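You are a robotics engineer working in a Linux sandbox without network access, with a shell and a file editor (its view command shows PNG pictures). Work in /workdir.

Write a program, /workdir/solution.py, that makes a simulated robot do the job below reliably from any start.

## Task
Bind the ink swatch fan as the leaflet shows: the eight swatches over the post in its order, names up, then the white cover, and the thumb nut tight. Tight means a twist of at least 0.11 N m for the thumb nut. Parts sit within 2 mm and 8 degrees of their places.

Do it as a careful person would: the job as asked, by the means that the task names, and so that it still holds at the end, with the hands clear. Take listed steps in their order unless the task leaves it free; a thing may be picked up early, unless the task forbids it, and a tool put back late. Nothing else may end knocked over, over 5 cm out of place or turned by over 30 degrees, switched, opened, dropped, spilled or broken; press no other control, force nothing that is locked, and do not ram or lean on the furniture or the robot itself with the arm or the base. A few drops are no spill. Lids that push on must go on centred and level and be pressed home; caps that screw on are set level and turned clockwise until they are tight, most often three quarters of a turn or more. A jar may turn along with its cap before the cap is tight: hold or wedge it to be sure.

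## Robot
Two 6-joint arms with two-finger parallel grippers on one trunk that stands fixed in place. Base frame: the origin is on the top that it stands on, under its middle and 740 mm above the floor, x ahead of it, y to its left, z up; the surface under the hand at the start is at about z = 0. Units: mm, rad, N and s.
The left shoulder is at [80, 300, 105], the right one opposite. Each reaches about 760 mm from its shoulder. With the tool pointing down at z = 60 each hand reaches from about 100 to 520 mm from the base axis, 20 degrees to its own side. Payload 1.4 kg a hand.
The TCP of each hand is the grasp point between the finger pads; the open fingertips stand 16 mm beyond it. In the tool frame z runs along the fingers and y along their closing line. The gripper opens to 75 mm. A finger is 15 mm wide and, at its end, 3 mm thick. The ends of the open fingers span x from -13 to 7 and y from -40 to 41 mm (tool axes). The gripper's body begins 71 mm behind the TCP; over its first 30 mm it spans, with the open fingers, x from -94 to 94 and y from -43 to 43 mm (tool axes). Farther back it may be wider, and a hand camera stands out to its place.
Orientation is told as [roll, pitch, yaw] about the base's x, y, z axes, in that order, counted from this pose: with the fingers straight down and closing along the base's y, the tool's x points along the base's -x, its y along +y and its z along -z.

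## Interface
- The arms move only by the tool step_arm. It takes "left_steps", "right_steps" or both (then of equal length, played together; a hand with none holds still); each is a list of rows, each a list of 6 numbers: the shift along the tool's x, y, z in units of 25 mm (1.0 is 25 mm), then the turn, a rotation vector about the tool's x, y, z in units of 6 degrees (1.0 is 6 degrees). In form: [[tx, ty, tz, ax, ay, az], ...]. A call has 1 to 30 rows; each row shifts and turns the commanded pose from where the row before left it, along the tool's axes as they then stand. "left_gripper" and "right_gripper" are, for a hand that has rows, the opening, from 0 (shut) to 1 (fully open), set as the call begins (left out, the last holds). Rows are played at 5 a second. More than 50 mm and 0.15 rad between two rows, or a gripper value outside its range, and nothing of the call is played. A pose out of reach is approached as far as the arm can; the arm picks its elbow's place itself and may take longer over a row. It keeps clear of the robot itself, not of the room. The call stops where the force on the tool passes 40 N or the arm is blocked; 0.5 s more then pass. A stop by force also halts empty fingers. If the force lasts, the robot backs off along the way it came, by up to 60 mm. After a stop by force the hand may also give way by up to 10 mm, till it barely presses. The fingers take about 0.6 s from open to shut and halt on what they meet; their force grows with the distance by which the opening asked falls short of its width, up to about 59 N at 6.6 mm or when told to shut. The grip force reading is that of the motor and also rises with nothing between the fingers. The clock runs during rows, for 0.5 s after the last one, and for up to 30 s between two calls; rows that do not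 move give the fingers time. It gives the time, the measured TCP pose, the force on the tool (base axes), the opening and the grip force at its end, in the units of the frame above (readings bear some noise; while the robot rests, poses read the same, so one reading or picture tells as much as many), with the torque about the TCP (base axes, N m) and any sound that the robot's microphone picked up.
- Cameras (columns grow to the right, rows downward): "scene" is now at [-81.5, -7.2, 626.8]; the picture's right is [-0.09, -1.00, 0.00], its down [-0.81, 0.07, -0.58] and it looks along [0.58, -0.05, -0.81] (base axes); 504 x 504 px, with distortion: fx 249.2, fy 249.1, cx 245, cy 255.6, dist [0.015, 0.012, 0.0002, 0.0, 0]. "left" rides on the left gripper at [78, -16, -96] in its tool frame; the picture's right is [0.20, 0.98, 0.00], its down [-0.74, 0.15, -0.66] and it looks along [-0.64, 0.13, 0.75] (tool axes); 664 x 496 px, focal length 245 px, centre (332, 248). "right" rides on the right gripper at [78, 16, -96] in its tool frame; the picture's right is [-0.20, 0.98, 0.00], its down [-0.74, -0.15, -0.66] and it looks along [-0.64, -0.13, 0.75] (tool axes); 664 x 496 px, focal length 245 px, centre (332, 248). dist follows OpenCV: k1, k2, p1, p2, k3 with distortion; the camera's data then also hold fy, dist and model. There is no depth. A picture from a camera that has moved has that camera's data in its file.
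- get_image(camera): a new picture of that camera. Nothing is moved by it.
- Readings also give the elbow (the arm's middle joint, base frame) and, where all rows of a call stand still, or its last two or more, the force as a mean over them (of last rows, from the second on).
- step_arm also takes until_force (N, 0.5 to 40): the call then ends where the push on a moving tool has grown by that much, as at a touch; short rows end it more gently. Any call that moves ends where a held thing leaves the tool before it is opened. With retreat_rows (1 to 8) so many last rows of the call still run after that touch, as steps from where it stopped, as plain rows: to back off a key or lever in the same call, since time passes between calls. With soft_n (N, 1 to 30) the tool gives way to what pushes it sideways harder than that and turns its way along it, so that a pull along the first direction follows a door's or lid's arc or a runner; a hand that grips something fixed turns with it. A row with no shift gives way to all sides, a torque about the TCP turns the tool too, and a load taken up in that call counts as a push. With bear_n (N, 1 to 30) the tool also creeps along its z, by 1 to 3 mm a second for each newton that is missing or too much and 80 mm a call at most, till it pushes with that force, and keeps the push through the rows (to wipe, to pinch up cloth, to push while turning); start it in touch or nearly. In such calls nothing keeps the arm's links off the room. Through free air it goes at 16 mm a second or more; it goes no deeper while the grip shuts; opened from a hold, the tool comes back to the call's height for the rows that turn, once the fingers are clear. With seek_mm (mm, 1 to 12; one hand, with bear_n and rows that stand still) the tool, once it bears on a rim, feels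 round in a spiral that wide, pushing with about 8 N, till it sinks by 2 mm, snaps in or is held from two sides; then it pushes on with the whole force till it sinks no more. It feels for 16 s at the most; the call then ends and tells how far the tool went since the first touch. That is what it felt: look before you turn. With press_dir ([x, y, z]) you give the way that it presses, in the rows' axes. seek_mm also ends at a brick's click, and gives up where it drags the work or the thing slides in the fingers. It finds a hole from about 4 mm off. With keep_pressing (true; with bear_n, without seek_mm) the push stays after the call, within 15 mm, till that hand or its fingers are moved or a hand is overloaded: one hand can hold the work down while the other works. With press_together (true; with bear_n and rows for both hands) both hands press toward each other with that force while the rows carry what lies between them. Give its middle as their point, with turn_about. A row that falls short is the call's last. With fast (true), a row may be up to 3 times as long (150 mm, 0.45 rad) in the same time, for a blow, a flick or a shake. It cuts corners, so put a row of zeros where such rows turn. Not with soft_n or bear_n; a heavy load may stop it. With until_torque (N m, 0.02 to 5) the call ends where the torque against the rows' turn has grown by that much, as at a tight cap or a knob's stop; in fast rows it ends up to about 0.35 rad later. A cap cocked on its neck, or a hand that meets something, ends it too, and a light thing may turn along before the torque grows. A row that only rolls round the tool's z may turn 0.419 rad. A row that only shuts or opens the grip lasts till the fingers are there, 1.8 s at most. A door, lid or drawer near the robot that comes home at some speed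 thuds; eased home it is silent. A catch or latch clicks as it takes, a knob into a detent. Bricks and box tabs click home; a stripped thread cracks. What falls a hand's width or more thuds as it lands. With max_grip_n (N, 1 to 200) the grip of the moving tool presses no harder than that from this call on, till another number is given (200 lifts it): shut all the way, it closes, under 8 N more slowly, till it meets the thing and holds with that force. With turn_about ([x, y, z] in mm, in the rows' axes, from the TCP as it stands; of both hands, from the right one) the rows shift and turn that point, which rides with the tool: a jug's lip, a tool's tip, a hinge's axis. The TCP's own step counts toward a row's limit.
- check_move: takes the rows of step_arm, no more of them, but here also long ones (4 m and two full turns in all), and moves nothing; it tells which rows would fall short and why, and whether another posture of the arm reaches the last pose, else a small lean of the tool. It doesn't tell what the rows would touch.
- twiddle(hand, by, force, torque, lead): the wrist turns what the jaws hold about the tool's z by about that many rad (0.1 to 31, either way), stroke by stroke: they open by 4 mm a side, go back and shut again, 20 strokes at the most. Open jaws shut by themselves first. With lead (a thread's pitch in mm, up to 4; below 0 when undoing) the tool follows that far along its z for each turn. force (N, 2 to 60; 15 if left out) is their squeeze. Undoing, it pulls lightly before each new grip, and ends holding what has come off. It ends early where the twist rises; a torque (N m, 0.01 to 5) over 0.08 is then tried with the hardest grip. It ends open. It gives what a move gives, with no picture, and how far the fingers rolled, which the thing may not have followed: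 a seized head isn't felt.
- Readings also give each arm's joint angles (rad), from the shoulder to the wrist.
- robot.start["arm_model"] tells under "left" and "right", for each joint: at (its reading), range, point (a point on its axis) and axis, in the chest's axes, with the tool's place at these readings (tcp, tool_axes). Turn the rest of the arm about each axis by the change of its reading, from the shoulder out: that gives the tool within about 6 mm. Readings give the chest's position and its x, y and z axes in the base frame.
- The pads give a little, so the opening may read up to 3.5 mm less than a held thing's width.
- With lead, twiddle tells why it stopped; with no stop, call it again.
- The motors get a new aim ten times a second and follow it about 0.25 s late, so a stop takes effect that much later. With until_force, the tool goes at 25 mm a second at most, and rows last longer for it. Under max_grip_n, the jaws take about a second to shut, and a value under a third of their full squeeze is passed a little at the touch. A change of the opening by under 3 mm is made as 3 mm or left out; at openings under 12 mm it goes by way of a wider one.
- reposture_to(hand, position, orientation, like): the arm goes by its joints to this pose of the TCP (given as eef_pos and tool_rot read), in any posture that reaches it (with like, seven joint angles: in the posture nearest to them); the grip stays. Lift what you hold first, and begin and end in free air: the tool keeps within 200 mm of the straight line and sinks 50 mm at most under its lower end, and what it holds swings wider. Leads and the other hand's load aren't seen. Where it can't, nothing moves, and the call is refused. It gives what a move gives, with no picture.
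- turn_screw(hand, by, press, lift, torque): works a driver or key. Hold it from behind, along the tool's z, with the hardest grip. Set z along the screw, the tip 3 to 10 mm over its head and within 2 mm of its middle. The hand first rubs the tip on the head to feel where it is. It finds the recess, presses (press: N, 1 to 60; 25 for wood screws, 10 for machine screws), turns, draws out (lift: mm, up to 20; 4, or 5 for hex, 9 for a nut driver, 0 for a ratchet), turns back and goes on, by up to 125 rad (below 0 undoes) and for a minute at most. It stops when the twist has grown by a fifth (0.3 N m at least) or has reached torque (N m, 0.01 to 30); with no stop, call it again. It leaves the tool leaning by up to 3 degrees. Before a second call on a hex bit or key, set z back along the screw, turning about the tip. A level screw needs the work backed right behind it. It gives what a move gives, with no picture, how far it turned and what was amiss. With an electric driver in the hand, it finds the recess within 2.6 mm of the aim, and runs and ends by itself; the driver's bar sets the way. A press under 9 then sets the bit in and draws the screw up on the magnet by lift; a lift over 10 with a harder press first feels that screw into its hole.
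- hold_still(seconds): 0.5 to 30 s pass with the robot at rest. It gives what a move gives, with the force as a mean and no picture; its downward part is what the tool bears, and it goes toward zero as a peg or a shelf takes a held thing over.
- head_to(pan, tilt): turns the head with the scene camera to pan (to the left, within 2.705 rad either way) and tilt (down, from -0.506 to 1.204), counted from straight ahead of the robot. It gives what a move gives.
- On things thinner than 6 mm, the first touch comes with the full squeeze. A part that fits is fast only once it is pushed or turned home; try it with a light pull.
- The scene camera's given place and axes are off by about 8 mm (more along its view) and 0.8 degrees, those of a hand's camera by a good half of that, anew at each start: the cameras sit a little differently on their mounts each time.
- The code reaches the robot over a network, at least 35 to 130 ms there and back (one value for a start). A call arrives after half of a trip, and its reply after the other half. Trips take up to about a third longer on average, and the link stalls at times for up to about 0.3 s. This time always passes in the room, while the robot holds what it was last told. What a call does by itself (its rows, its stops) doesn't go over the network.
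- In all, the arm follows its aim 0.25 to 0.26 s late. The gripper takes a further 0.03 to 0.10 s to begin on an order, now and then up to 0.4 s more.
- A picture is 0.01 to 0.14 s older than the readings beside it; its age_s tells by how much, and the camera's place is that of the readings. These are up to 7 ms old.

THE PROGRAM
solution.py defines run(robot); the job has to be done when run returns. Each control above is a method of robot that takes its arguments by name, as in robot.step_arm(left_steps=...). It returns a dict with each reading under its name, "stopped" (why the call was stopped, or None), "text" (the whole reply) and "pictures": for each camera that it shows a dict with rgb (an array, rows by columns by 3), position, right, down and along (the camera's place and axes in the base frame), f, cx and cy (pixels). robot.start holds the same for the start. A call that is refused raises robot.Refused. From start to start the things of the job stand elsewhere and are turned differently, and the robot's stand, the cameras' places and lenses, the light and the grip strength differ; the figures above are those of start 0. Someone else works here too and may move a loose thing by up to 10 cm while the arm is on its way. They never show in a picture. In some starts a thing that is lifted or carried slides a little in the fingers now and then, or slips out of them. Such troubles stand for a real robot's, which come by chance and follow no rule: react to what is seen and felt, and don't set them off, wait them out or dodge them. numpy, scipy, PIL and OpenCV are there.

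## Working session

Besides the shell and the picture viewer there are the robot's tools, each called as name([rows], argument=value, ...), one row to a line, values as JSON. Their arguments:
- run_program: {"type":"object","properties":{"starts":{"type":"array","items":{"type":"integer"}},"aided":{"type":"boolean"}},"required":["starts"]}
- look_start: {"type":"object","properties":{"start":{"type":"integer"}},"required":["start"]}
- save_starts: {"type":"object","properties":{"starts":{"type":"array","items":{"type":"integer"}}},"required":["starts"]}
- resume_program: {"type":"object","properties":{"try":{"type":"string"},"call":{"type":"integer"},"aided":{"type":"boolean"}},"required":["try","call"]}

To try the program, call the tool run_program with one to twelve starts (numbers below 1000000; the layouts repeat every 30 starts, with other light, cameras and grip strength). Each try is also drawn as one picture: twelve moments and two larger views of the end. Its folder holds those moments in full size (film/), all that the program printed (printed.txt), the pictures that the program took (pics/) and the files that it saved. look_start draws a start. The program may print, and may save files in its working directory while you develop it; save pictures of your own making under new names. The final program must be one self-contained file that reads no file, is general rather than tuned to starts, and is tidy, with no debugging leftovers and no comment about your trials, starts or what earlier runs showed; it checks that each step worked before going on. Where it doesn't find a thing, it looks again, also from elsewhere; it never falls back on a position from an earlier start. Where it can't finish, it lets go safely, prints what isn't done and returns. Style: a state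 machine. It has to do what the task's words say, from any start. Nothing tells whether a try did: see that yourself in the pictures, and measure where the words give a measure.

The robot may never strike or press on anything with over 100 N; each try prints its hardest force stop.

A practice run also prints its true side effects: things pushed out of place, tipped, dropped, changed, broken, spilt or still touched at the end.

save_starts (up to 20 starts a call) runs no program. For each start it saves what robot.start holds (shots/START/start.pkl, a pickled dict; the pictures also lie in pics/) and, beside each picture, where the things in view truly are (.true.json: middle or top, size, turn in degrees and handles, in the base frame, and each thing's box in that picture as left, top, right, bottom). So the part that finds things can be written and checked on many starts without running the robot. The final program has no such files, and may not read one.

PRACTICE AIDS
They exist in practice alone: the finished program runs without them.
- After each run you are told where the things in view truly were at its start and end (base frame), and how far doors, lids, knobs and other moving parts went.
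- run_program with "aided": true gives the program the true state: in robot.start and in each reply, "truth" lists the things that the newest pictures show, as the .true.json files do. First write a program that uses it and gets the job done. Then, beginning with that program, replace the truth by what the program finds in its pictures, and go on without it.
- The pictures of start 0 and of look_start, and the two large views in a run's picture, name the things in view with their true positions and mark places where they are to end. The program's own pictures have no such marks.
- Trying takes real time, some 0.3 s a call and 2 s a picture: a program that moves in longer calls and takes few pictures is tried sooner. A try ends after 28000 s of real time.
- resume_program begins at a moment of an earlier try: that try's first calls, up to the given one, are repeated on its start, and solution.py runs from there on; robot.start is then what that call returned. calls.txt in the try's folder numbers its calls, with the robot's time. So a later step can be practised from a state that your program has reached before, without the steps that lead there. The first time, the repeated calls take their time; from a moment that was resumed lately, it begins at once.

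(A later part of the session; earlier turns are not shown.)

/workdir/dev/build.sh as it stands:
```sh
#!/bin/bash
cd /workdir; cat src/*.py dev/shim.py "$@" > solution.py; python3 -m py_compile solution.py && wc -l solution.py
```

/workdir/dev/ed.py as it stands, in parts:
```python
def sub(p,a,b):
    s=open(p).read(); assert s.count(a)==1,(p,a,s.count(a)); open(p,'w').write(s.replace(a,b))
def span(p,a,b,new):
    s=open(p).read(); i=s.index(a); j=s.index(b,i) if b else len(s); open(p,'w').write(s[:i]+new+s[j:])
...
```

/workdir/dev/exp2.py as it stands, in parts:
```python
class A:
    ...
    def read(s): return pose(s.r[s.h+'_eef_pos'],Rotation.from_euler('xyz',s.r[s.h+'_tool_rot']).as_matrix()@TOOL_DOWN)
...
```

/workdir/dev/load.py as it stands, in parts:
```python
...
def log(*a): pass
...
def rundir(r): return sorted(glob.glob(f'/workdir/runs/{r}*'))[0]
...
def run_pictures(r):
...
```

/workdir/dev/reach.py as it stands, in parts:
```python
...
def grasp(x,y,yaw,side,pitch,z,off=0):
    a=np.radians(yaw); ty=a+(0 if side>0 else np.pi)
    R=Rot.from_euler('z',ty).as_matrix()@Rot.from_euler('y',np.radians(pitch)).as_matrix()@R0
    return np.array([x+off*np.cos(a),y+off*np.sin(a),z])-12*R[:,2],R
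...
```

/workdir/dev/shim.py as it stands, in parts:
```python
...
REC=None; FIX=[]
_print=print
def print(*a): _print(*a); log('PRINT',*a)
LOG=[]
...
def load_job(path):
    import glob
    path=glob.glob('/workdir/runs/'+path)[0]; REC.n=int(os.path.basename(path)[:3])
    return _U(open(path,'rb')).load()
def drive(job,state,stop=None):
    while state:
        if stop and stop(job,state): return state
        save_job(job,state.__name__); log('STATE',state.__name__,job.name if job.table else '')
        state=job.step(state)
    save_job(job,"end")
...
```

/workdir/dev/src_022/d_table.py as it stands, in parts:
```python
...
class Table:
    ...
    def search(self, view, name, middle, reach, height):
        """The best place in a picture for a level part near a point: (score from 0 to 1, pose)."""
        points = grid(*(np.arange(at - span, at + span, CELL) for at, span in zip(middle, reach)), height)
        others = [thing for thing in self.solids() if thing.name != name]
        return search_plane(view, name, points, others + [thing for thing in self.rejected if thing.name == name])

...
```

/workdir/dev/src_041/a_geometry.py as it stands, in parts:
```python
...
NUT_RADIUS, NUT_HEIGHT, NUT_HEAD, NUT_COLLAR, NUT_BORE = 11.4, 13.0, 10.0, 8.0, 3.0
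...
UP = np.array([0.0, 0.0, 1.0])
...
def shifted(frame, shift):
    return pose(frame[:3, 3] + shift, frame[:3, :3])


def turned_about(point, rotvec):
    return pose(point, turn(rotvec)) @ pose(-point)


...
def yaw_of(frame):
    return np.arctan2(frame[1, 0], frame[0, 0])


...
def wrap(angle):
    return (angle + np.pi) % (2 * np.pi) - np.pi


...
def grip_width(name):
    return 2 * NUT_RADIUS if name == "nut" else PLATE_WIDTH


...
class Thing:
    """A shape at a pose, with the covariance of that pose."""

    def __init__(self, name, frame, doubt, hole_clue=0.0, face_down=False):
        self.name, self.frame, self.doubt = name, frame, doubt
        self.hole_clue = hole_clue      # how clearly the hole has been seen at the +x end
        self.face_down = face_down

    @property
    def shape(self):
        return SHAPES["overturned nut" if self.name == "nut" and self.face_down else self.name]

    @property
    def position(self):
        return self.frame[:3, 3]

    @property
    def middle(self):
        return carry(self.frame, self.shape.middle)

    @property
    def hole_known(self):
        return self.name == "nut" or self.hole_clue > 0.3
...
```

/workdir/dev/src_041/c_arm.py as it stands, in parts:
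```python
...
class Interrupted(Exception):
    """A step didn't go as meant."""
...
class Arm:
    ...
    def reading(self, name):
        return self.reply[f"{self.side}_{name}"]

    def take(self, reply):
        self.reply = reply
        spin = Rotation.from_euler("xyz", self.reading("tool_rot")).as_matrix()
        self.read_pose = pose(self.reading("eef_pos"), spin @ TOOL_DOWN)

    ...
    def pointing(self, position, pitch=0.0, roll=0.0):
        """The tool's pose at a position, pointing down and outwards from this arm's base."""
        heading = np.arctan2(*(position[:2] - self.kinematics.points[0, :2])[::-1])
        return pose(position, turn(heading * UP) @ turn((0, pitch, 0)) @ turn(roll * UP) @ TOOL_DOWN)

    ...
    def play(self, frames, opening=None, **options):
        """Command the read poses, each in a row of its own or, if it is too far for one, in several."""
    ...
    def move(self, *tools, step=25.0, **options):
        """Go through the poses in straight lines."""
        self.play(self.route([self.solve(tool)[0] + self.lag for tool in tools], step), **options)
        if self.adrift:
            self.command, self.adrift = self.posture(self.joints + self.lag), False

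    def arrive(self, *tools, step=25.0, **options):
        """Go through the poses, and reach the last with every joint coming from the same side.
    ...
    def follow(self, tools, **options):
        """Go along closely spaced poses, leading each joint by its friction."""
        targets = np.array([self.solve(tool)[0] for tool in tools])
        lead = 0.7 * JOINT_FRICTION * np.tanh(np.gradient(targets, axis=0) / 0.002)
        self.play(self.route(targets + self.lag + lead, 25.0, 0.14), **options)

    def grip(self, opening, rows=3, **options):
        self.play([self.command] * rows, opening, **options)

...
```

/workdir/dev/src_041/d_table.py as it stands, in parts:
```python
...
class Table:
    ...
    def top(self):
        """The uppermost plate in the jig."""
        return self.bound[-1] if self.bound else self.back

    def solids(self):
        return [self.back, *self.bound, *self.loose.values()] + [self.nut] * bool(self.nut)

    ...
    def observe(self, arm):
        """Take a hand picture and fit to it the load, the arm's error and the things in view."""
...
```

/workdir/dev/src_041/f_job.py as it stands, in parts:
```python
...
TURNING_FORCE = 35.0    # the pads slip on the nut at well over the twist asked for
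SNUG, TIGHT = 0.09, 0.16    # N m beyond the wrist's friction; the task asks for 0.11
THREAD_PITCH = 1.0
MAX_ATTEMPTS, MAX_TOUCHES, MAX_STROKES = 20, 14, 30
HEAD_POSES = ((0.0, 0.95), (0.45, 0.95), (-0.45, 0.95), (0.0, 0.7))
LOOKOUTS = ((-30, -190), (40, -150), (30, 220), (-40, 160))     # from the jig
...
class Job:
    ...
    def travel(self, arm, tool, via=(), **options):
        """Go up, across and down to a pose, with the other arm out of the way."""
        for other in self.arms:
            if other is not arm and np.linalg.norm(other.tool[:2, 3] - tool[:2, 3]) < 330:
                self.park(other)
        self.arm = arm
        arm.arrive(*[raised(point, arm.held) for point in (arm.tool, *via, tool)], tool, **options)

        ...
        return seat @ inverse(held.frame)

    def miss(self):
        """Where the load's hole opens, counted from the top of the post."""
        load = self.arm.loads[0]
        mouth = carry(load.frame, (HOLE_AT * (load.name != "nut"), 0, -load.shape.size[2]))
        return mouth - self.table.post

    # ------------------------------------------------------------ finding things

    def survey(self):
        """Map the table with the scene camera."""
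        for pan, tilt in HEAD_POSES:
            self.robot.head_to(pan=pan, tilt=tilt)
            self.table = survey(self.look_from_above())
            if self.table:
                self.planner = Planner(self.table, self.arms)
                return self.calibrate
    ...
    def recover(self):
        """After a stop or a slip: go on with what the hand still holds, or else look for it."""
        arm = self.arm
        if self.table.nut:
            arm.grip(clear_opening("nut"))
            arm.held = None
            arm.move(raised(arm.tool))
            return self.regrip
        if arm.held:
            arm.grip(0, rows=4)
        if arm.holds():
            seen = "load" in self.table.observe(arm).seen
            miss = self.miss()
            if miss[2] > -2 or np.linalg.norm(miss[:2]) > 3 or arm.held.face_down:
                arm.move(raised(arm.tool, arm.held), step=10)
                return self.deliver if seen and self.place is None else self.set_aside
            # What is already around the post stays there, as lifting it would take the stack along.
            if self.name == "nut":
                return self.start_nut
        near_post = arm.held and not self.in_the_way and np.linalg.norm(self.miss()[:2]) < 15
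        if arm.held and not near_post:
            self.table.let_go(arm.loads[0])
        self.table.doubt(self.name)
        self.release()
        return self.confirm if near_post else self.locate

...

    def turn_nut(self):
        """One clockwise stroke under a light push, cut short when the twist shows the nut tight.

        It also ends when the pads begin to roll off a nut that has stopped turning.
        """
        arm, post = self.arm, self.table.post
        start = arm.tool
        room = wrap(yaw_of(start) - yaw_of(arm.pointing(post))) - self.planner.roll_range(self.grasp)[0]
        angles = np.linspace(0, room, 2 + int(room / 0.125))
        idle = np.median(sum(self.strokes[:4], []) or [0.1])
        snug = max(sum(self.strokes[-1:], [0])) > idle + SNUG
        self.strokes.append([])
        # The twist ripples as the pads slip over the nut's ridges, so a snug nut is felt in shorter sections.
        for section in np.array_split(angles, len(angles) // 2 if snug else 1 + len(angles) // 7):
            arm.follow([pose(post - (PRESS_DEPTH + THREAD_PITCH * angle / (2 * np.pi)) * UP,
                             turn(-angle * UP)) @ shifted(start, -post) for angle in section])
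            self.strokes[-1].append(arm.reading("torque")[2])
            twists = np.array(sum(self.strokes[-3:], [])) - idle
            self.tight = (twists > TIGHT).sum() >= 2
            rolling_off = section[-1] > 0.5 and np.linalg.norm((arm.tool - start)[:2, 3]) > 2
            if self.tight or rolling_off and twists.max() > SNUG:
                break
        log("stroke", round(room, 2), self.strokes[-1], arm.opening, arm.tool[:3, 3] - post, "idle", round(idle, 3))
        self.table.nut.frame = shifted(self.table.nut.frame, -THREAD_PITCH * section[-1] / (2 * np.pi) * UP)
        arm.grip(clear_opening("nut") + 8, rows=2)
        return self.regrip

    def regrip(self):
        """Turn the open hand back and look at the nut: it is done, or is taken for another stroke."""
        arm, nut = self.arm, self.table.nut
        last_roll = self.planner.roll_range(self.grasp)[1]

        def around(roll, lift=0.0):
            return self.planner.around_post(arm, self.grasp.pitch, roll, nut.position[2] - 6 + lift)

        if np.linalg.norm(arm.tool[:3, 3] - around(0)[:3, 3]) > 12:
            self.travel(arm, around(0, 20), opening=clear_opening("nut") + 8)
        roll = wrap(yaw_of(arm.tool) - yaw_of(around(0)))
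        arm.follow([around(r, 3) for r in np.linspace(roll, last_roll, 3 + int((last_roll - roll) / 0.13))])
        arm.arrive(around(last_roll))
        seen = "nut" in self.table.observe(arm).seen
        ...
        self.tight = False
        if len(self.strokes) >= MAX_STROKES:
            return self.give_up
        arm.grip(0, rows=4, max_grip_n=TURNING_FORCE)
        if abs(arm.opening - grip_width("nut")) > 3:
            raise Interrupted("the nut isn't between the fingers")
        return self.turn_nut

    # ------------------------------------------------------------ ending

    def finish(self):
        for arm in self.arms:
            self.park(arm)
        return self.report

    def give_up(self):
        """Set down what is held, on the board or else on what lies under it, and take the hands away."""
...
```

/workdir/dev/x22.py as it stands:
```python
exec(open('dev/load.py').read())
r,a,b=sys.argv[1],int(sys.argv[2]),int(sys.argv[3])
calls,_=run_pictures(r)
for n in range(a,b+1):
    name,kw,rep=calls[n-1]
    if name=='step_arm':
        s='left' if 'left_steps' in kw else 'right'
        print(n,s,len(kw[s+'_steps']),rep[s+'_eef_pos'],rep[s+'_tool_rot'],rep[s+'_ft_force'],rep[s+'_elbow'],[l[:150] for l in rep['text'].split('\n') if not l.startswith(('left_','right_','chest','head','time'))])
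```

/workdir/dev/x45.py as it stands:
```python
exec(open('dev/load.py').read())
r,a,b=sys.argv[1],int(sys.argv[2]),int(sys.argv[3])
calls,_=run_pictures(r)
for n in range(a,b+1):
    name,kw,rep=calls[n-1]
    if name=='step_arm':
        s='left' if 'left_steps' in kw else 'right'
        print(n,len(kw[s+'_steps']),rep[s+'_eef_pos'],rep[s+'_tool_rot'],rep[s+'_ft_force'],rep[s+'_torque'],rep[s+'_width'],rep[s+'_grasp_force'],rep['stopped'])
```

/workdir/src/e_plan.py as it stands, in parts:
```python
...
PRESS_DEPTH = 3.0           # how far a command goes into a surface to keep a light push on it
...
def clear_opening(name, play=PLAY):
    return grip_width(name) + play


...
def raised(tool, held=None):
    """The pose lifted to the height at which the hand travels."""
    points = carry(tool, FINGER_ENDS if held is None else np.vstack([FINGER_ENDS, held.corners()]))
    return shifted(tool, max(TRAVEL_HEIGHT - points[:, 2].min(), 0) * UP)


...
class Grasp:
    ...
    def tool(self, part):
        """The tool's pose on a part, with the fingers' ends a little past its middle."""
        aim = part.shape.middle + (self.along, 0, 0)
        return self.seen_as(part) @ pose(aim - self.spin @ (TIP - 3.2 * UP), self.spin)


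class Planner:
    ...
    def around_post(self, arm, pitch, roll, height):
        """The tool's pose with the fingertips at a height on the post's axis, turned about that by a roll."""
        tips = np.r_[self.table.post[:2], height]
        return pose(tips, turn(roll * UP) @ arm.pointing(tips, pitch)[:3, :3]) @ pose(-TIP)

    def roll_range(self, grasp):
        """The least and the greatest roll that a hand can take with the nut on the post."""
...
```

View /workdir/view/t.png

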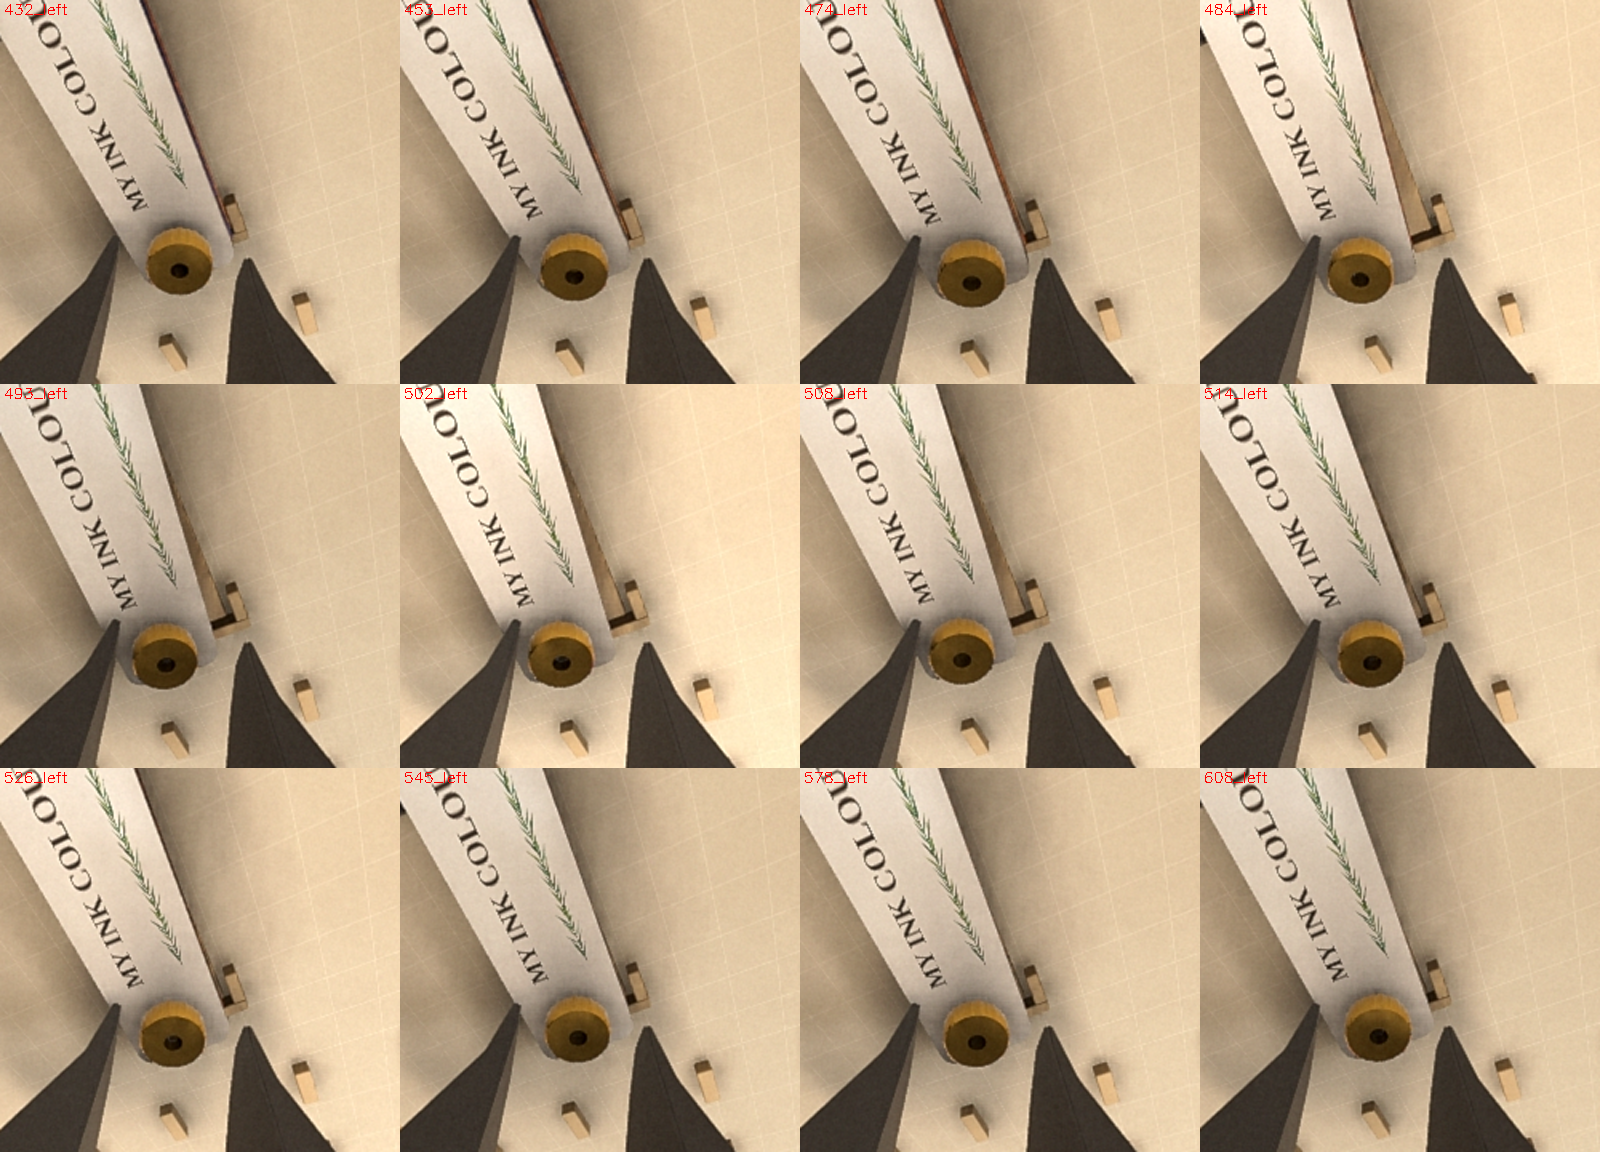

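```bash
cd /workdir; dev/build.sh; cat > dev/x46.py <<'E'
exec(open('dev/load.py').read())
# per stroke: read z relative to the z at the grip, and vertical force
for r in sys.argv[1:]:
    calls,_=run_pictures(r); log_=open(rundir(r)+'/log.txt').read().split('\n')
    starts=[int(l[1:].split()[0]) for l in log_ if 'STATE turn_nut' in l]; ends=[int(l[1:].split()[0]) for l in log_ if '] stroke' in l]
    print(r)
    for a in starts[-int(os.environ.get('N',5)):]:
        b=min(e for e in ends if e>a)
        s='left' if 'left_steps' in calls[a-1][1] else 'right'
        z0=calls[a-1][2][s+'_eef_pos'][2]; zpre=calls[a-3][2].get(s+'_eef_pos',[0,0,z0])[2]
        print(' ',a,'pre',round(zpre-z0,1),'dz',[round(calls[n-1][2][s+'_eef_pos'][2]-z0,1) for n in range(a+1,b+2)],'fz',[calls[n-1][2][s+'_ft_force'][2] for n in range(a,b+2)],'tz',[calls[n-1][2][s+'_torque'][2] for n in range(a+1,b+1)])
E
N=4 python3 dev/x46.py 038_start122 038_start123 038_start124 038_start127 038_start130 038_start133 038_start138 038_start140 038_start144 038_start145 038_start149
```

```text
2248 solution.py
038_start122
  395 pre 0.5 dz [-0.1, 0.0, 0.2, -0.4, -0.7, -0.9] fz [1.1, -1.8, -1.5, 1.8, 0.8, 0.0, 0.5] tz [0.09, 0.06, 0.07, 0.1, 0.06]
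  405 pre 2.2 dz [0.1, -0.2, 0.1, -0.4, -0.5, -0.7] fz [-0.7, -1.8, -1.9, -0.8, 1.1, 0.9, 1.6] tz [0.08, 0.11, 0.07, 0.03, 0.15]
  415 pre 1.6 dz [0.5, 0.5, 0.2] fz [0.8, -1.5, -1.5, 0.0] tz [0.2, 0.29]
  422 pre 2.2 dz [0.2, 0.3] fz [0.2, 0.6, -1.3] tz [0.3]
038_start123
  380 pre 1.7 dz [0.7, 1.7, 2.8, 2.6, 2.1, 2.1] fz [1.3, 0.5, -0.4, 2.3, 1.6, 0.3, 0.3] tz [0.07, 0.07, 0.04, 0.03, 0.05]
  390 pre 1.7 dz [0.5, 1.3, 2.2, 2.5, 2.1, 0.7] fz [0.7, 0.5, 0.2, 0.7, 1.8, 1.7, 0.7] tz [0.06, 0.02, 0.05, 0.1, 0.11]
  400 pre 1.2 dz [1.0, 1.9, 2.3, 2.6, 2.0, 2.1] fz [0.9, -0.5, 0.1, 1.7, 2.4, 1.3, 0.6] tz [0.06, 0.08, 0.11, 0.08, 0.11]
  410 pre 1.3 dz [0.9, 2.2, 2.3] fz [0.3, 0.7, 0.4, 0.1] tz [0.32, 0.27]
038_start124
  434 pre 1.7 dz [1.5, 1.9, 0.2, -2.3, -5.0, -5.2] fz [1.1, -0.9, 0.1, 0.9, 1.2, 2.3, 0.0] tz [0.07, 0.06, 0.06, 0.05, 0.06]
  444 pre 0.9 dz [1.5, 2.0, 0.2, -2.5, -5.1, -5.7] fz [1.0, -1.1, -2.7, -0.1, 0.8, -0.5, 1.7] tz [0.03, 0.05, 0.04, 0.04, 0.01]
  454 pre 1.0 dz [1.5, 1.6, 0.1, 0.0] fz [0.3, -2.2, -2.0, 1.5, 0.6] tz [0.05, 0.08, 0.2]
  462 pre 0.7 dz [1.7, 2.2, 0.4, -1.8] fz [2.6, -0.5, -0.6, 1.4, 0.8] tz [0.19, 0.25, 0.23]
038_start127
  384 pre 0.9 dz [0.2, -0.5, -0.4, -0.2, -0.3, -0.9] fz [1.4, -2.1, 0.2, 2.1, 2.3, 1.4, 0.3] tz [0.07, 0.08, 0.09, 0.09, 0.06]
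  394 pre 0.9 dz [-0.2, -0.6, -0.6, -0.7, -0.5, -0.6] fz [0.7, -1.0, -2.3, 1.8, 1.2, 1.3, 0.9] tz [0.05, 0.08, 0.08, 0.1, 0.07]
  404 pre 1.0 dz [-0.4, -0.4, -0.8, -0.8, -0.5, -1.2] fz [0.1, -1.8, -1.1, 0.6, -0.9, 1.7, 0.1] tz [0.08, 0.07, 0.09, 0.07, 0.13]
  414 pre 1.9 dz [-0.2, -0.7, -0.7] fz [0.0, -0.4, 1.0, -0.3] tz [0.33, 0.39]
038_start130
  379 pre 0.5 dz [-0.9, -1.7, -2.4, -2.7, -2.2, -2.5] fz [1.3, -2.1, 0.6, 2.3, 1.2, 1.4, 0.0] tz [0.1, 0.05, 0.06, 0.05, 0.07]
  389 pre 2.1 dz [-0.9, -1.8, -2.6, -2.8, -2.3, -2.5] fz [1.4, 1.3, -0.2, 1.7, -0.6, 1.7, 0.9] tz [0.04, 0.04, 0.05, 0.08, 0.03]
  399 pre 0.1 dz [-0.6, -1.8, -2.5, -2.6, -2.4, -2.4] fz [2.1, -0.9, 0.8, -0.8, 2.4, 1.3, 0.0] tz [0.08, 0.11, 0.09, 0.08, 0.07]
  409 pre 0.3 dz [-0.6, -1.1, -0.8] fz [1.9, -2.1, 0.0, -2.0] tz [0.24, 0.34]
038_start133
  416 pre 1.0 dz [-0.3, -1.3, -1.8, -1.8, -2.1, -2.7] fz [1.6, -0.2, -2.1, 3.2, 2.5, 0.6, 0.3] tz [0.06, 0.07, 0.05, 0.05, 0.07]
  426 pre 1.2 dz [-0.5, -1.0, -1.9, -2.3, -1.9, -2.3] fz [0.8, -1.6, -1.2, 1.5, 1.6, 1.0, 0.8] tz [0.04, 0.02, 0.06, 0.06, 0.11]
  436 pre 2.5 dz [-0.4, -1.1, -0.2] fz [0.8, -1.4, 0.1, -1.2] tz [0.33, 0.16]
  443 pre 1.1 dz [-0.3, -0.1] fz [1.5, -0.7, -0.6] tz [0.36]
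038_start138
  420 pre 1.6 dz [0.3, 0.2, 0.8, 0.8, 0.3, -2.0] fz [1.5, -0.4, -0.1, 2.2, 3.6, 2.4, 0.1] tz [0.09, 0.04, 0.03, 0.11, 0.06]
  430 pre 1.9 dz [-0.1, 0.0, 0.5, 0.8, 0.6, 0.6] fz [2.4, -1.8, -2.3, 2.2, 1.2, 0.1, 0.4] tz [0.05, 0.04, 0.06, 0.08, 0.06]
  440 pre 0.4 dz [0.3, 0.4, 0.8, 1.2, 0.9, 0.7] fz [2.3, 1.8, 0.8, 1.5, 3.9, 1.7, 0.2] tz [0.11, 0.05, 0.07, 0.06, 0.11]
  450 pre 0.8 dz [0.2, 0.4, 0.7] fz [1.2, -2.2, -3.6, 0.2] tz [0.26, 0.35]
038_start140
  378 pre 0.5 dz [1.5, 3.0, 4.5, 5.1, 4.3, 3.9] fz [0.6, -2.1, -1.2, -0.3, 1.0, -0.5, 0.9] tz [0.07, 0.05, 0.06, 0.06, 0.07]
  388 pre 1.1 dz [1.1, 2.8, 4.4, 4.8, 3.6, 3.5] fz [0.5, 0.0, -1.0, 0.5, 2.4, -0.8, 0.0] tz [0.08, 0.07, 0.04, 0.09, 0.13]
  398 pre 1.0 dz [1.4, 2.3] fz [0.5, -1.5, -0.6] tz [0.27]
  404 pre 1.6 dz [1.3, 2.0] fz [0.1, -2.5, -0.7] tz [0.43]
038_start144
  381 pre 0.3 dz [-0.2, -0.6, -1.1, -2.1, -2.0, -2.1] fz [0.1, -0.6, -2.0, 0.8, 0.0, 1.7, 0.7] tz [0.06, 0.08, 0.08, 0.08, 0.04]
  391 pre 1.8 dz [-0.5, -1.3, -1.4, -2.4, -2.3, -2.3] fz [2.1, -0.4, 0.0, 0.0, 1.3, 0.7, 0.1] tz [0.09, 0.07, 0.06, 0.08, 0.05]
  401 pre 2.6 dz [-0.4, -1.1, -1.6, -1.9, -2.3, -2.8] fz [0.5, -0.3, 0.0, 0.8, 1.9, 2.5, 0.1] tz [0.05, 0.04, 0.06, 0.09, 0.12]
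  411 pre 2.3 dz [-0.3, -1.2, -1.5] fz [-0.2, -0.4, 0.2, -1.8] tz [0.29, 0.34]
038_start145
  377 pre 1.1 dz [0.6, 0.5, 0.6, -0.2, -1.1, -1.2] fz [1.4, -0.7, 0.4, 2.1, 1.4, 0.7, -0.3] tz [0.05, 0.06, 0.09, 0.1, -0.02]
  387 pre 0.8 dz [0.5, 0.8, 0.5, -0.3, -1.0, -1.0] fz [2.2, 0.2, 0.6, 2.0, 2.9, 1.9, 0.5] tz [0.02, 0.05, 0.06, 0.08, 0.06]
  397 pre 1.6 dz [0.5, 0.7, 0.4, -0.1, -1.0, -1.1] fz [-0.4, 0.5, -0.2, 2.4, 0.6, 1.4, 0.1] tz [0.07, 0.05, 0.09, 0.07, 0.13]
  407 pre 1.3 dz [0.5, 1.2, 0.9] fz [-0.4, -1.0, 0.6, -0.9] tz [0.25, 0.44]
038_start149
  374 pre 1.6 dz [0.0, -0.3, 0.2, 0.2, 0.3, 0.2] fz [0.1, 0.0, -0.4, 2.6, 1.5, 1.0, -0.2] tz [0.05, 0.07, 0.04, 0.04, 0.09]
  384 pre 0.6 dz [-0.1, -1.1] fz [0.7, -0.5, -1.2] tz [0.22]
  390 pre 2.3 dz [0.3, -0.1] fz [-0.2, -0.2, -0.7] tz [0.35]
  396 pre 1.9 dz [-0.2, -0.1] fz [1.5, 0.5, 0.8] tz [0.3]
```

run_program(starts=[159])

```text
start 159: the program ran to its end; ended at 817 s after 423 calls; force stops 0; side effects: none; picture: runs/042_start159/film.png
truly, at the start (base frame, mm): red swatch middle [252.0, 85.0, 20.0], turned 0.0 degrees; orange swatch middle [388.0, 85.0, 20.0], turned -180.0 degrees; yellow swatch middle [388.0, -235.0, 20.0], turned 0.0 degrees; green swatch middle [252.0, 225.0, 20.0], turned 0.0 degrees; blue swatch middle [252.0, -165.0, 20.0], turned -180.0 degrees; purple swatch middle [388.0, 225.0, 20.0], turned -180.0 degrees; brown swatch middle [388.0, -165.0, 20.0], turned 0.0 degrees; grey swatch middle [252.0, 155.0, 20.0], turned -180.0 degrees; fan front cover middle [388.0, 155.0, 21.0], turned 0.0 degrees; thumb nut middle [255.0, -83.0, 17.0], turned 175.0 degrees; fan back cover middle [320.0, -40.0, 32.0], turned -90.0 degrees; beige project board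 middle [320.0, -40.0, 23.0], turned -90.0 degrees; leaflet middle [585.0, -38.0, 133.0], turned -91.0 degrees; green t-shirt middle [521.0, 648.0, 34.0], its own corners (two of the hem, then the upper outer ends) [[489.0, 637.0, 13.0], [515.0, 630.0, 5.0], [579.0, 562.0, 5.0], [494.0, 748.0, 6.0]], the middle of its top edge [565.0, 665.0, 6.0], 21% lying open; shirt basket middle [520.0, 650.0, 43.0], turned -90.0 degrees
truly, at the end (base frame, mm): orange swatch middle [320.0, -40.0, 23.0], turned -90.0 degrees; yellow swatch middle [320.0, -40.0, 25.0], turned -89.0 degrees; green swatch middle [320.0, -40.0, 27.0], turned -89.0 degrees; blue swatch middle [320.0, -41.0, 29.0], turned -89.0 degrees; brown swatch middle [320.0, -40.0, 33.0], turned -90.0 degrees; grey swatch middle [320.0, -40.0, 35.0], turned -90.0 degrees; fan front cover middle [320.0, -40.0, 37.0], turned -90.0 degrees; thumb nut middle [320.0, 5.0, 45.0], turned 61.0 degrees; folded red t-shirt middle [95.0, 655.0, 31.0], turned -89.0 degrees; folded red t-shirt middle [105.0, 659.0, 10.0], turned -91.0 degrees; green t-shirt middle [521.0, 648.0, 34.0], its own corners (two of the hem, then the upper outer ends) [[489.0, 637.0, 13.0], [515.0, 630.0, 5.0], [579.0, 562.0, 5.0], [494.0, 748.0, 6.0]], the middle of its top edge [565.0, 665.0, 6.0], 21% lying open; shirt basket middle [520.0, 650.0, 43.0], turned -90.0 degrees; fan back cover middle [320.0, -40.0, 32.0], turned -90.0 degrees; beige project board middle [320.0, -40.0, 23.0], turned -90.0 degrees
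turn_nut: the left hand fell short of its pose
The fan is bound and its nut is tight.
real 1862 cpu 61
```

```bash
cd /workdir; grep -n "stroke\|nut True\|nut False\|PRINT\|plan nut" runs/042_start159/log.txt | cut -c1-150; N=20 python3 dev/x46.py 042_start159; grep -n "fell short" -B3 -A6 runs/042_start159/log.txt | cut -c1-170
```

```text
370:[291 538s] STATE plan nut
371:[291 538s] plan nut left 0 0 14.0 False None
386:[309 573s] stroke 1.8 [0.06, 0.04, 0.07] 22.6 [-0.7   0.77 14.91] idle 0.1
389:[313 583s] nut True 5.8 [-1.29 -0.08  0.02]
391:[319 595s] stroke 3.6 [0.03, 0.08, 0.1, -0.01, 0.1] 22.6 [ 0.52  0.43 17.67] idle 0.06
394:[323 605s] nut True 5.6 [-0.79 -1.11 -0.92]
396:[329 616s] stroke 3.6 [0.02, 0.08, 0.07, 0.05, 0.09] 22.6 [ 1.05  1.37 15.96] idle 0.065
399:[333 626s] nut True 5.1 [-1.32  0.39  0.2 ]
401:[339 637s] stroke 3.61 [0.04, 0.04, 0.06, 0.07, 0.01] 22.6 [ 0.3   0.05 15.93] idle 0.07
404:[343 647s] nut True 4.5 [-0.73 -0.95  0.75]
406:[349 658s] stroke 3.61 [0.04, 0.09, 0.06, 0.08, 0.1] 22.9 [ 1.78  0.94 16.77] idle 0.06
409:[353 668s] nut True 3.7 [-0.19  0.7  -0.16]
411:[359 679s] stroke 3.6 [0.04, 0.03, 0.04, 0.11, 0.08] 22.9 [ 0.47  0.39 15.05] idle 0.06
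414:[363 689s] nut True 3.1 [ 0.23  0.29 -0.18]
416:[369 701s] stroke 3.6 [0.06, 0.08, 0.05, 0.06, 0.05] 22.9 [-0.5   0.29 14.48] idle 0.06
419:[373 710s] nut True 2.6 [0.29 1.14 0.74]
421:[379 722s] stroke 3.6 [0.06, 0.06, 0.05, 0.07, 0.07] 22.6 [-0.43  0.26 15.66] idle 0.06
424:[383 732s] nut True 2.0 [ 0.23 -0.23  1.29]
426:[389 744s] stroke 3.6 [0.07, 0.08, 0.06, 0.07, 0.05] 22.6 [ 0.4   0.75 15.37] idle 0.06
429:[393 753s] nut True 1.6 [ 1.33 -1.87 -0.24]
431:[399 765s] stroke 3.6 [0.08, 0.06, 0.08, 0.1, 0.06] 22.6 [ 1.25  2.11 13.7 ] idle 0.06
434:[403 775s] nut True 1.0 [-0.7   0.44 -0.71]
436:[409 786s] stroke 3.6 [0.07, 0.1, 0.03, 0.04, 0.15] 22.6 [-0.47  0.48 13.43] idle 0.06
439:[413 796s] nut True 0.5 [-0.08  1.4  -0.22]
441:[416 802s] stroke 3.6 [0.35, 0.46] 22.6 [ 5.13 -2.   13.53] idle 0.06
442:[417 804s] PRINT turn_nut: the left hand fell short of its pose
446:[422 811s] nut True 0.0 [-1.24 -1.06  4.54]
449:[423 817s] PRINT The fan is bound and its nut is tight.
042_start159
  306 pre 0.0 dz [0.6, 0.9, 1.4, 1.5] fz [1.3, 0.4, 1.4, 2.4, 1.6] tz [0.06, 0.04, 0.07]
  314 pre 1.3 dz [-0.9, -2.0, -1.6, -1.3, -0.7, -1.0] fz [1.9, 0.0, 0.0, 1.2, 2.9, 1.5, 1.0] tz [0.03, 0.08, 0.1, -0.01, 0.1]
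  324 pre 1.9 dz [-0.9, -1.5, -1.5, -1.3, -0.6, -0.4] fz [0.8, -0.6, -0.7, 1.5, 1.1, 2.2, 1.1] tz [0.02, 0.08, 0.07, 0.05, 0.09]
  334 pre 2.5 dz [-0.9, -1.9, -1.8, -1.6, -0.6, -0.9] fz [1.0, -0.9, 0.4, 2.5, 3.9, 1.8, 1.4] tz [0.04, 0.04, 0.06, 0.07, 0.01]
  344 pre 1.8 dz [-0.7, -1.9, -1.9, -1.6, -0.4, -0.5] fz [0.7, 0.8, -0.4, 1.7, 2.5, 2.5, 0.2] tz [0.04, 0.09, 0.06, 0.08, 0.1]
  354 pre 1.7 dz [-0.7, -1.6, -1.9, -1.3, -0.6, -0.4] fz [-0.4, 0.4, 0.6, 1.8, 4.0, 1.7, 0.6] tz [0.04, 0.03, 0.04, 0.11, 0.08]
  364 pre 1.9 dz [-0.7, -1.4, -1.5, -1.5, -0.2, -0.3] fz [0.8, 0.1, 0.7, 2.2, 2.5, 2.6, 0.4] tz [0.06, 0.08, 0.05, 0.06, 0.05]
  374 pre 0.9 dz [-0.4, -1.4, -1.3, -0.9, -0.5, -0.2] fz [0.9, 0.0, -0.9, 2.0, 3.2, 0.8, -0.2] tz [0.06, 0.06, 0.05, 0.07, 0.07]
  384 pre 1.2 dz [-1.1, -1.6, -1.7, -1.2, -0.4, -0.5] fz [2.2, -2.3, -2.3, 1.6, 1.0, 2.1, 1.4] tz [0.07, 0.08, 0.06, 0.07, 0.05]
  394 pre 0.6 dz [0.0, 0.4, -1.9, -1.7, -0.6, -1.2] fz [3.1, 0.6, -2.2, 1.5, 0.4, 1.3, 0.3] tz [0.08, 0.06, 0.08, 0.1, 0.06]
  404 pre 0.1 dz [-0.9, -1.4, -1.3, -1.0, -0.3, -0.3] fz [0.5, -2.4, 0.3, 1.4, 2.5, 0.4, 0.7] tz [0.07, 0.1, 0.03, 0.04, 0.15]
  414 pre 0.3 dz [-0.6, -1.2, -1.4] fz [0.1, -1.9, -2.7, 0.8] tz [0.35, 0.46]
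439-[413 796s] nut True 0.5 [-0.08  1.4  -0.22]
440-[414 798s] STATE turn_nut nut
441-[416 802s] stroke 3.6 [0.35, 0.46] 22.6 [ 5.13 -2.   13.53] idle 0.06
442:[417 804s] PRINT turn_nut: the left hand fell short of its pose
443-[417 804s] STATE recover nut
444-[419 806s] STATE regrip nut
445-[422 811s]    see l [-0.2  0.3 -0.   0.  -0.  -0.1] n1 [263 290] boa67/67 blo11/17 bar72/78 cov54/66 nut59/62  
446-[422 811s] nut True 0.0 [-1.24 -1.06  4.54]
447-[422 811s] STATE finish nut
448-[423 817s] STATE report nut
```

```bash
cd /workdir; python3 dev/x22.py 042_start159 411 421 | cut -c1-420; python3 dev/x45.py 042_start159 411 421; python3 - <<'E'
exec(open('dev/load.py').read())
calls,_=run_pictures('042_start159')
for n in (415,416,417,418):
    print(n,calls[n-1][2]['time_s'],np.array(calls[n-1][1]['left_steps']).round(2).tolist(),{k:v for k,v in calls[n-1][1].items() if k!='left_steps'})
print(calls[416][2]['text'])
E
```

```text
411 left 30 [317.8, -2.5, 69.8] [-0.033, 0.037, 0.977] [3.3, -3.3, 0.7] [154.9, 213.1, 345.2] ["left joints allow a turn about the tool's z of: [3.84, -0.175]"]
412 left 7 [318.0, -1.5, 63.9] [-0.037, 0.035, 0.977] [-1.0, 1.6, 0.0] [155.1, 213.1, 346.2] ["left joints allow a turn about the tool's z of: [3.84, -0.175]"]
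414 left 4 [318.2, -2.0, 63.6] [-0.037, 0.031, 0.983] [-2.0, 2.5, 0.1] [155.1, 212.9, 345.1] ["left joints allow a turn about the tool's z of: [3.84, -0.175]"]
415 left 6 [318.3, -2.8, 63.0] [-0.046, 0.007, 0.387] [-6.5, 6.8, -1.9] [171.9, 195.1, 332.1] ["left joints allow a turn about the tool's z of: [3.316, -0.873]"]
416 left 6 [320.9, -4.4, 62.4] [-0.044, -0.038, -0.344] [-6.4, 5.4, -2.7] [181.2, 174.0, 318.9] ["left joints allow a turn about the tool's z of: [2.618, -1.571]"]
417 left 2 [321.6, -4.9, 62.2] [-0.044, -0.04, -0.335] [2.0, -1.8, 0.8] [181.9, 173.8, 318.9] ["left hand out of reach, approached as far as the arm can: row 1 (row 1: the arm can't take that pose from this posture; short by 0.0 mm and 0.052 rad)", "left joints allow a turn about the tool's z of: [2.618, -1.571]"]
418 left 3 [321.4, -5.0, 62.2] [-0.044, -0.04, -0.335] [0.8, -0.4, 0.5] [181.9, 173.8, 318.9] ["left joints allow a turn about the tool's z of: [2.618, -1.571]"]
419 left 1 [317.3, -1.8, 72.7] [-0.033, -0.021, -0.34] [-3.5, 4.1, -2.7] [181.0, 173.9, 319.0] ["left joints allow a turn about the tool's z of: [2.618, -1.571]"]
420 left 13 [316.0, -5.1, 73.0] [-0.05, 0.038, 0.97] [6.1, -4.6, 0.5] [151.9, 213.9, 347.2] ["left joints allow a turn about the tool's z of: [3.84, -0.175]"]
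421 left 7 [316.9, -4.3, 68.5] [-0.049, 0.037, 0.976] [-1.2, 2.0, 0.1] [153.0, 213.9, 346.9] ["left joints allow a turn about the tool's z of: [3.84, -0.175]"]
411 30 [317.8, -2.5, 69.8] [-0.033, 0.037, 0.977] [3.3, -3.3, 0.7] [0.07, 0.04, -0.05] 44.8 0.1 None
412 7 [318.0, -1.5, 63.9] [-0.037, 0.035, 0.977] [-1.0, 1.6, 0.0] [-0.03, 0.05, -0.02] 44.8 0.0 None
414 4 [318.2, -2.0, 63.6] [-0.037, 0.031, 0.983] [-2.0, 2.5, 0.1] [0.0, -0.03, 0.01] 22.9 32.9 None
415 6 [318.3, -2.8, 63.0] [-0.046, 0.007, 0.387] [-6.5, 6.8, -1.9] [-0.06, 0.0, 0.35] 22.9 32.4 None
416 6 [320.9, -4.4, 62.4] [-0.044, -0.038, -0.344] [-6.4, 5.4, -2.7] [-0.04, -0.08, 0.46] 22.6 30.4 None
417 2 [321.6, -4.9, 62.2] [-0.044, -0.04, -0.335] [2.0, -1.8, 0.8] [0.02, 0.02, 0.08] 44.4 0.0 None
418 3 [321.4, -5.0, 62.2] [-0.044, -0.04, -0.335] [0.8, -0.4, 0.5] [-0.01, -0.02, 0.07] 38.5 0.0 None
419 1 [317.3, -1.8, 72.7] [-0.033, -0.021, -0.34] [-3.5, 4.1, -2.7] [-0.03, -0.03, 0.03] 38.5 0.0 None
420 13 [316.0, -5.1, 73.0] [-0.05, 0.038, 0.97] [6.1, -4.6, 0.5] [0.03, 0.08, -0.04] 38.5 0.1 None
421 7 [316.9, -4.3, 68.5] [-0.049, 0.037, 0.976] [-1.2, 2.0, 0.1] [-0.03, 0.03, -0.04] 38.5 0.1 None
415 800.3 [[-0.07, -0.09, -0.13, 0.08, 0.04, 0.05], [0.03, 0.01, 0.01, -0.01, -0.0, 1.2], [0.05, 0.01, 0.01, -0.01, -0.0, 1.22], [0.02, 0.0, 0.01, -0.01, -0.0, 1.2], [0.01, 0.0, 0.01, -0.01, -0.0, 1.19], [0.0, 0.0, 0.01, -0.01, -0.0, 1.19]] {}
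416 802.1 [[0.0, 0.0, 0.01, -0.01, -0.0, 1.19], [0.0, 0.0, 0.01, -0.01, 0.0, 1.19], [0.0, 0.0, 0.01, -0.01, 0.0, 1.19], [0.0, -0.0, 0.01, -0.0, 0.0, 1.19], [0.0, -0.0, 0.01, -0.0, 0.0, 1.19], [0.0, -0.0, 0.01, -0.0, 0.0, 1.19]] {}
417 803.5 [[0.0, 0.0, 0.0, 0.0, 0.0, 0.0], [0.0, 0.0, 0.0, 0.0, 0.0, 0.0]] {'left_gripper': 0.5973333333333333}
418 805.1 [[0.0, 0.0, 0.0, 0.0, 0.0, 0.0], [0.0, 0.0, 0.0, 0.0, 0.0, 0.0], [0.0, 0.0, 0.0, 0.0, 0.0, 0.0]] {'left_gripper': 0.49066666666666664}
time_s: 803.5
left_eef_pos: [321.6, -4.9, 62.2]
left_tool_rot: [-0.044, -0.04, -0.335]
left_ft_force: [2.0, -1.8, 0.8]
left_mean force: [2.44, -2.4, 0.87]
left_torque: [0.02, 0.02, 0.08]
left_width: 44.4
left_grasp_force: 0.0
left_joint angles: [0.803, 0.628, 0.0, 1.241, 1.216, 1.55, 0.468]
left_elbow: [181.9, 173.8, 318.9]
left hand out of reach, approached as far as the arm can: row 1 (row 1: the arm can't take that pose from this posture; short by 0.0 mm and 0.052 rad)
right_eef_pos: [282.7, -436.5, 200.6]
right_tool_rot: [0.012, -0.229, -0.585]
right_ft_force: [0.4, 0.0, 0.0]
right_mean force: [0.12, 0.22, -0.27]
right_torque: [-0.02, -0.01, 0.0]
right_width: 52.2
right_grasp_force: 0.0
right_joint angles: [-0.559, -0.042, 0.0, 1.548, 1.407, 1.564, 0.024]
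right_elbow: [67.0, -305.2, 369.0]
left joints allow a turn about the tool's z of: [2.618, -1.571]
chest position: [0.0, 0.0, 105.0]
chest axes: [[1.0, 0.0, 0.0], [0.0, 1.0, 0.0], [0.0, 0.0, 1.0]]
head pan, tilt: [0.0, 0.949]
```

```bash
cd /workdir; for r in runs/038_* runs/042_* runs/029_* runs/028_*; do [ -f $r/log.txt ] && python3 - $r <<'E'
import sys,re
L=open(sys.argv[1]+'/log.txt').read().split('\n'); gap=None; out=[]; first=None
for l in L:
    m=re.search(r'\] nut (True|False) (\S+)',l)
    if m: gap=(m.group(1)[0],float(m.group(2)))
    m=re.search(r'stroke \S+ \[(.*?)\].*idle (\S+)',l)
    if m and first is None and max(map(float,m.group(1).split(',')))>float(m.group(2))+0.12: first=gap
print(sys.argv[1][5:],first,gap,end=' | ')
E
done; grep -n "def heights" -B2 -A2 src/d_table.py | head; cat dev/ed.py
```

```text
038_start122 ('T', 0.3) ('T', 0.0) | 038_start123 ('T', 0.1) ('T', 0.0) | 038_start124 ('T', 0.6) ('T', 0.3) | 038_start126 ('T', 0.3) ('T', -0.2) | 038_start127 ('T', 0.2) ('T', 0.3) | 038_start130 ('T', 0.0) ('T', -0.4) | 038_start133 ('T', -0.2) ('T', -0.3) | 038_start138 ('T', 0.5) ('T', 0.1) | 038_start140 ('T', 0.0) ('T', -0.3) | 038_start144 ('T', 0.4) ('T', 0.2) | 038_start145 ('T', 0.2) ('T', 0.2) | 038_start149 ('T', 0.5) ('T', 0.0) | 042_start159 ('T', 0.5) ('T', 0.0) | 029_start1 None None | 029_start10 None None | 029_start11 None None | 029_start17 None None | 029_start18 None None | 029_start2 None None | 028_start1 None None | 028_start11 None None | 028_start18 None None | 028_start2 None None | 028_start3 None None | 028_start6 None None | 102-        return (points - self.jig[:3, 3]) @ self.jig[:3, 1] * np.sign(self.jig[0, 1]) - BOARD_WIDTH / 2
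103-
104:    def heights(self, points, without=None):
105-        """The height of whatever stands at each point, with some room around it."""
106-        local = carry(inverse(self.jig), points)[..., :2]
def sub(p,a,b):
    s=open(p).read(); assert s.count(a)==1,(p,a,s.count(a)); open(p,'w').write(s.replace(a,b))
def span(p,a,b,new):
    s=open(p).read(); i=s.index(a); j=s.index(b,i) if b else len(s); open(p,'w').write(s[:i]+new+s[j:])
A,B,C,D,E,F=['/workdir/src/'+n+'.py' for n in 'a_geometry b_vision c_arm d_table e_plan f_job'.split()]
```

```bash
cd /workdir; python3 - <<'E'
exec(open('dev/ed.py').read())
sub(D,'''    def solids(self):
''','''    @property
    def nut_is_down(self):
        """Whether the nut is on the cover, or within about a turn of it."""
        return self.nut.position[2] - NUT_HEIGHT - self.top.position[2] < 1.2

    def solids(self):
''')
sub(F,'''THREAD_PITCH = 1.0
''','''THREAD_PITCH = 1.0
SEATING_DEPTH = 7.0     # the push on the nut that keeps the fan from riding up on the jig's low blocks
''')
span(F,'    def turn_nut(self):','    # ------------------------------------------------------------ ending','''    def turn_nut(self):
        """One clockwise stroke under a push, cut short when the twist shows the nut tight.

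        It also ends when the pads begin to roll off a nut that has stopped turning.
        """
        arm, post = self.arm, self.table.post
        start, depth = arm.tool, SEATING_DEPTH if self.strokes else PRESS_DEPTH
        room = wrap(yaw_of(start) - yaw_of(arm.pointing(post))) - self.planner.roll_range(self.grasp)[0]
        angles = np.linspace(0, room, 2 + int(room / 0.125))
        idle = np.median(sum(self.strokes[:4], []) or [0.1])
        self.strokes.append([])
        # Near the end the twist is read more often: it rises fast, and ripples as the pads slip over the ridges.
        for section in np.array_split(angles, len(angles) // 2 if self.table.nut_is_down else 1 + len(angles) // 7):
            arm.follow([shifted(turned_about(post, -angle * UP) @ start,
                                -(depth + THREAD_PITCH * angle / (2 * np.pi)) * UP) for angle in section])
            self.strokes[-1].append(arm.reading("torque")[2])
            twists = np.array(sum(self.strokes[-3:], [])) - idle
            self.tight = (twists > TIGHT).sum() >= 2
            rolling_off = section[-1] > 0.5 and np.linalg.norm((arm.tool - start)[:2, 3]) > 2
            if self.tight or rolling_off and twists[-3:].max() > SNUG:
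                break
        log("stroke", round(room, 2), self.strokes[-1], arm.opening, arm.tool[:3, 3] - post, "idle", round(idle, 3))
        self.table.nut.frame = shifted(self.table.nut.frame, -THREAD_PITCH * section[-1] / (2 * np.pi) * UP)
        self.let_go_of_nut(depth)
        return self.regrip

    def regrip(self):
        """Turn the open hand back and look at the nut: it is done, or is taken for another stroke."""
        self.surround_nut(self.planner.roll_range(self.grasp)[1])
        is_down = self.see_nut_down()
        if self.tight:
            return self.finish if is_down else self.reseat
        if len(self.strokes) >= MAX_STROKES:
            return self.give_up
        self.grip_nut()
        return self.turn_nut

    def reseat(self):
        """The nut is tight but not at its place, so the fan has left its jig: rub it back in."""
        arm, jig = self.arm, self.table.jig
        self.tight = False
        lengthwise = wrap(2 * (yaw_of(jig) - yaw_of(arm.pointing(self.table.post)))) / 2
        self.surround_nut(np.clip(lengthwise, *self.planner.roll_range(self.grasp)))
        start = arm.tool
        self.grip_nut()
        zigzag = [(x, y, -SEATING_DEPTH) for x, y in ((0, 0), (-3, 5), (-3, -5), (0, -5), (0, 5), (3, 5), (3, -5), (0, 0))]
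        arm.move(*[shifted(start, jig[:3, :3] @ point) for point in zigzag], step=2)
        self.let_go_of_nut(SEATING_DEPTH)
        self.tight = self.see_nut_down()
        return self.finish if self.tight else self.regrip

''')
sub(F,'''    # ------------------------------------------------------------ finding things
''','''    def surround_nut(self, last_roll):
        """Bring the open fingers beside the nut on the post, and turn them about it to a roll."""
        arm = self.arm

        def around(roll, lift=0.0):
            return self.planner.around_post(arm, self.grasp.pitch, roll, self.table.nut.position[2] - 6 + lift)

        if np.linalg.norm(arm.tool[:3, 3] - around(0)[:3, 3]) > 12:
            self.travel(arm, around(0, 20), opening=AROUND_NUT)
        roll = wrap(yaw_of(arm.tool) - yaw_of(around(0)))
        arm.follow([around(r, 3) for r in np.linspace(roll, last_roll, 3 + int(abs(last_roll - roll) / 0.13))],
                   opening=AROUND_NUT)
        arm.arrive(around(last_roll))

    def grip_nut(self):
        self.arm.grip(0, rows=4, max_grip_n=TURNING_FORCE)
        if abs(self.arm.opening - grip_width("nut")) > 3:
            raise Interrupted("the nut isn't between the fingers")

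    def let_go_of_nut(self, depth):
        """Open the fingers, and ease a push of some depth meanwhile."""
        self.arm.play([shifted(self.arm.command, (depth - PRESS_DEPTH) * UP)] * 2, AROUND_NUT)

    def see_nut_down(self):
        seen = "nut" in self.table.observe(self.arm).seen
        log("nut", seen, round(self.table.nut.position[2] - NUT_HEIGHT - self.table.top.position[2], 1))
        return seen and self.table.nut_is_down

    # ------------------------------------------------------------ finding things
''')
sub(F,'''THREAD_PITCH = 1.0
''','''THREAD_PITCH = 1.0
AROUND_NUT = 45.0       # the opening between strokes
''')
sub(F,'''            arm.grip(clear_opening("nut"))
            arm.held = None
            arm.move(raised(arm.tool))
            return self.regrip''','''            arm.grip(AROUND_NUT)
            arm.held = None
            arm.move(raised(arm.tool))
            return self.regrip''')
E
cat > dev/e_tight.py <<'E'
def experiment(robot):
    global TIGHT,SEATING_DEPTH
    job=load_job('038_start126/s/420_turn_nut.pkl'); arm=job.arm; post=job.table.post
    arm.take(robot.start)
    def fz(n): return [(c[2]['left_eef_pos'][2],c[2]['left_ft_force'][2]) for c in REC.calls[n:] if c[0]=='step_arm']
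    TIGHT=5
    for k in range(3):
        n=len(REC.calls); z=arm.reading('eef_pos')[2]; job.turn_nut(); _print(z,fz(n),LOG[-1]); job.regrip(); _print(LOG[-1])
    TIGHT=0.16
    for shift in ((0,8,0),(1,-3,0),(4,5,0)):
        start=arm.tool
        arm.move(shifted(start,7*UP),shifted(start,7*UP+job.table.jig[:3,:3]@shift),shifted(start,job.table.jig[:3,:3]@shift),step=3)
        job.let_go_of_nut(3); job.tight=True; n=len(LOG)
        s=drive(job,job.regrip,lambda j,s:s in (j.finish,j.turn_nut))
        for l in LOG[n:]: _print(l[:150])
        if s==job.finish: job.tight=False; job.regrip()
    job.let_go_of_nut(3); job.finish()
E
dev/build.sh dev/e_tight.py
```

```text
2298 solution.py
```

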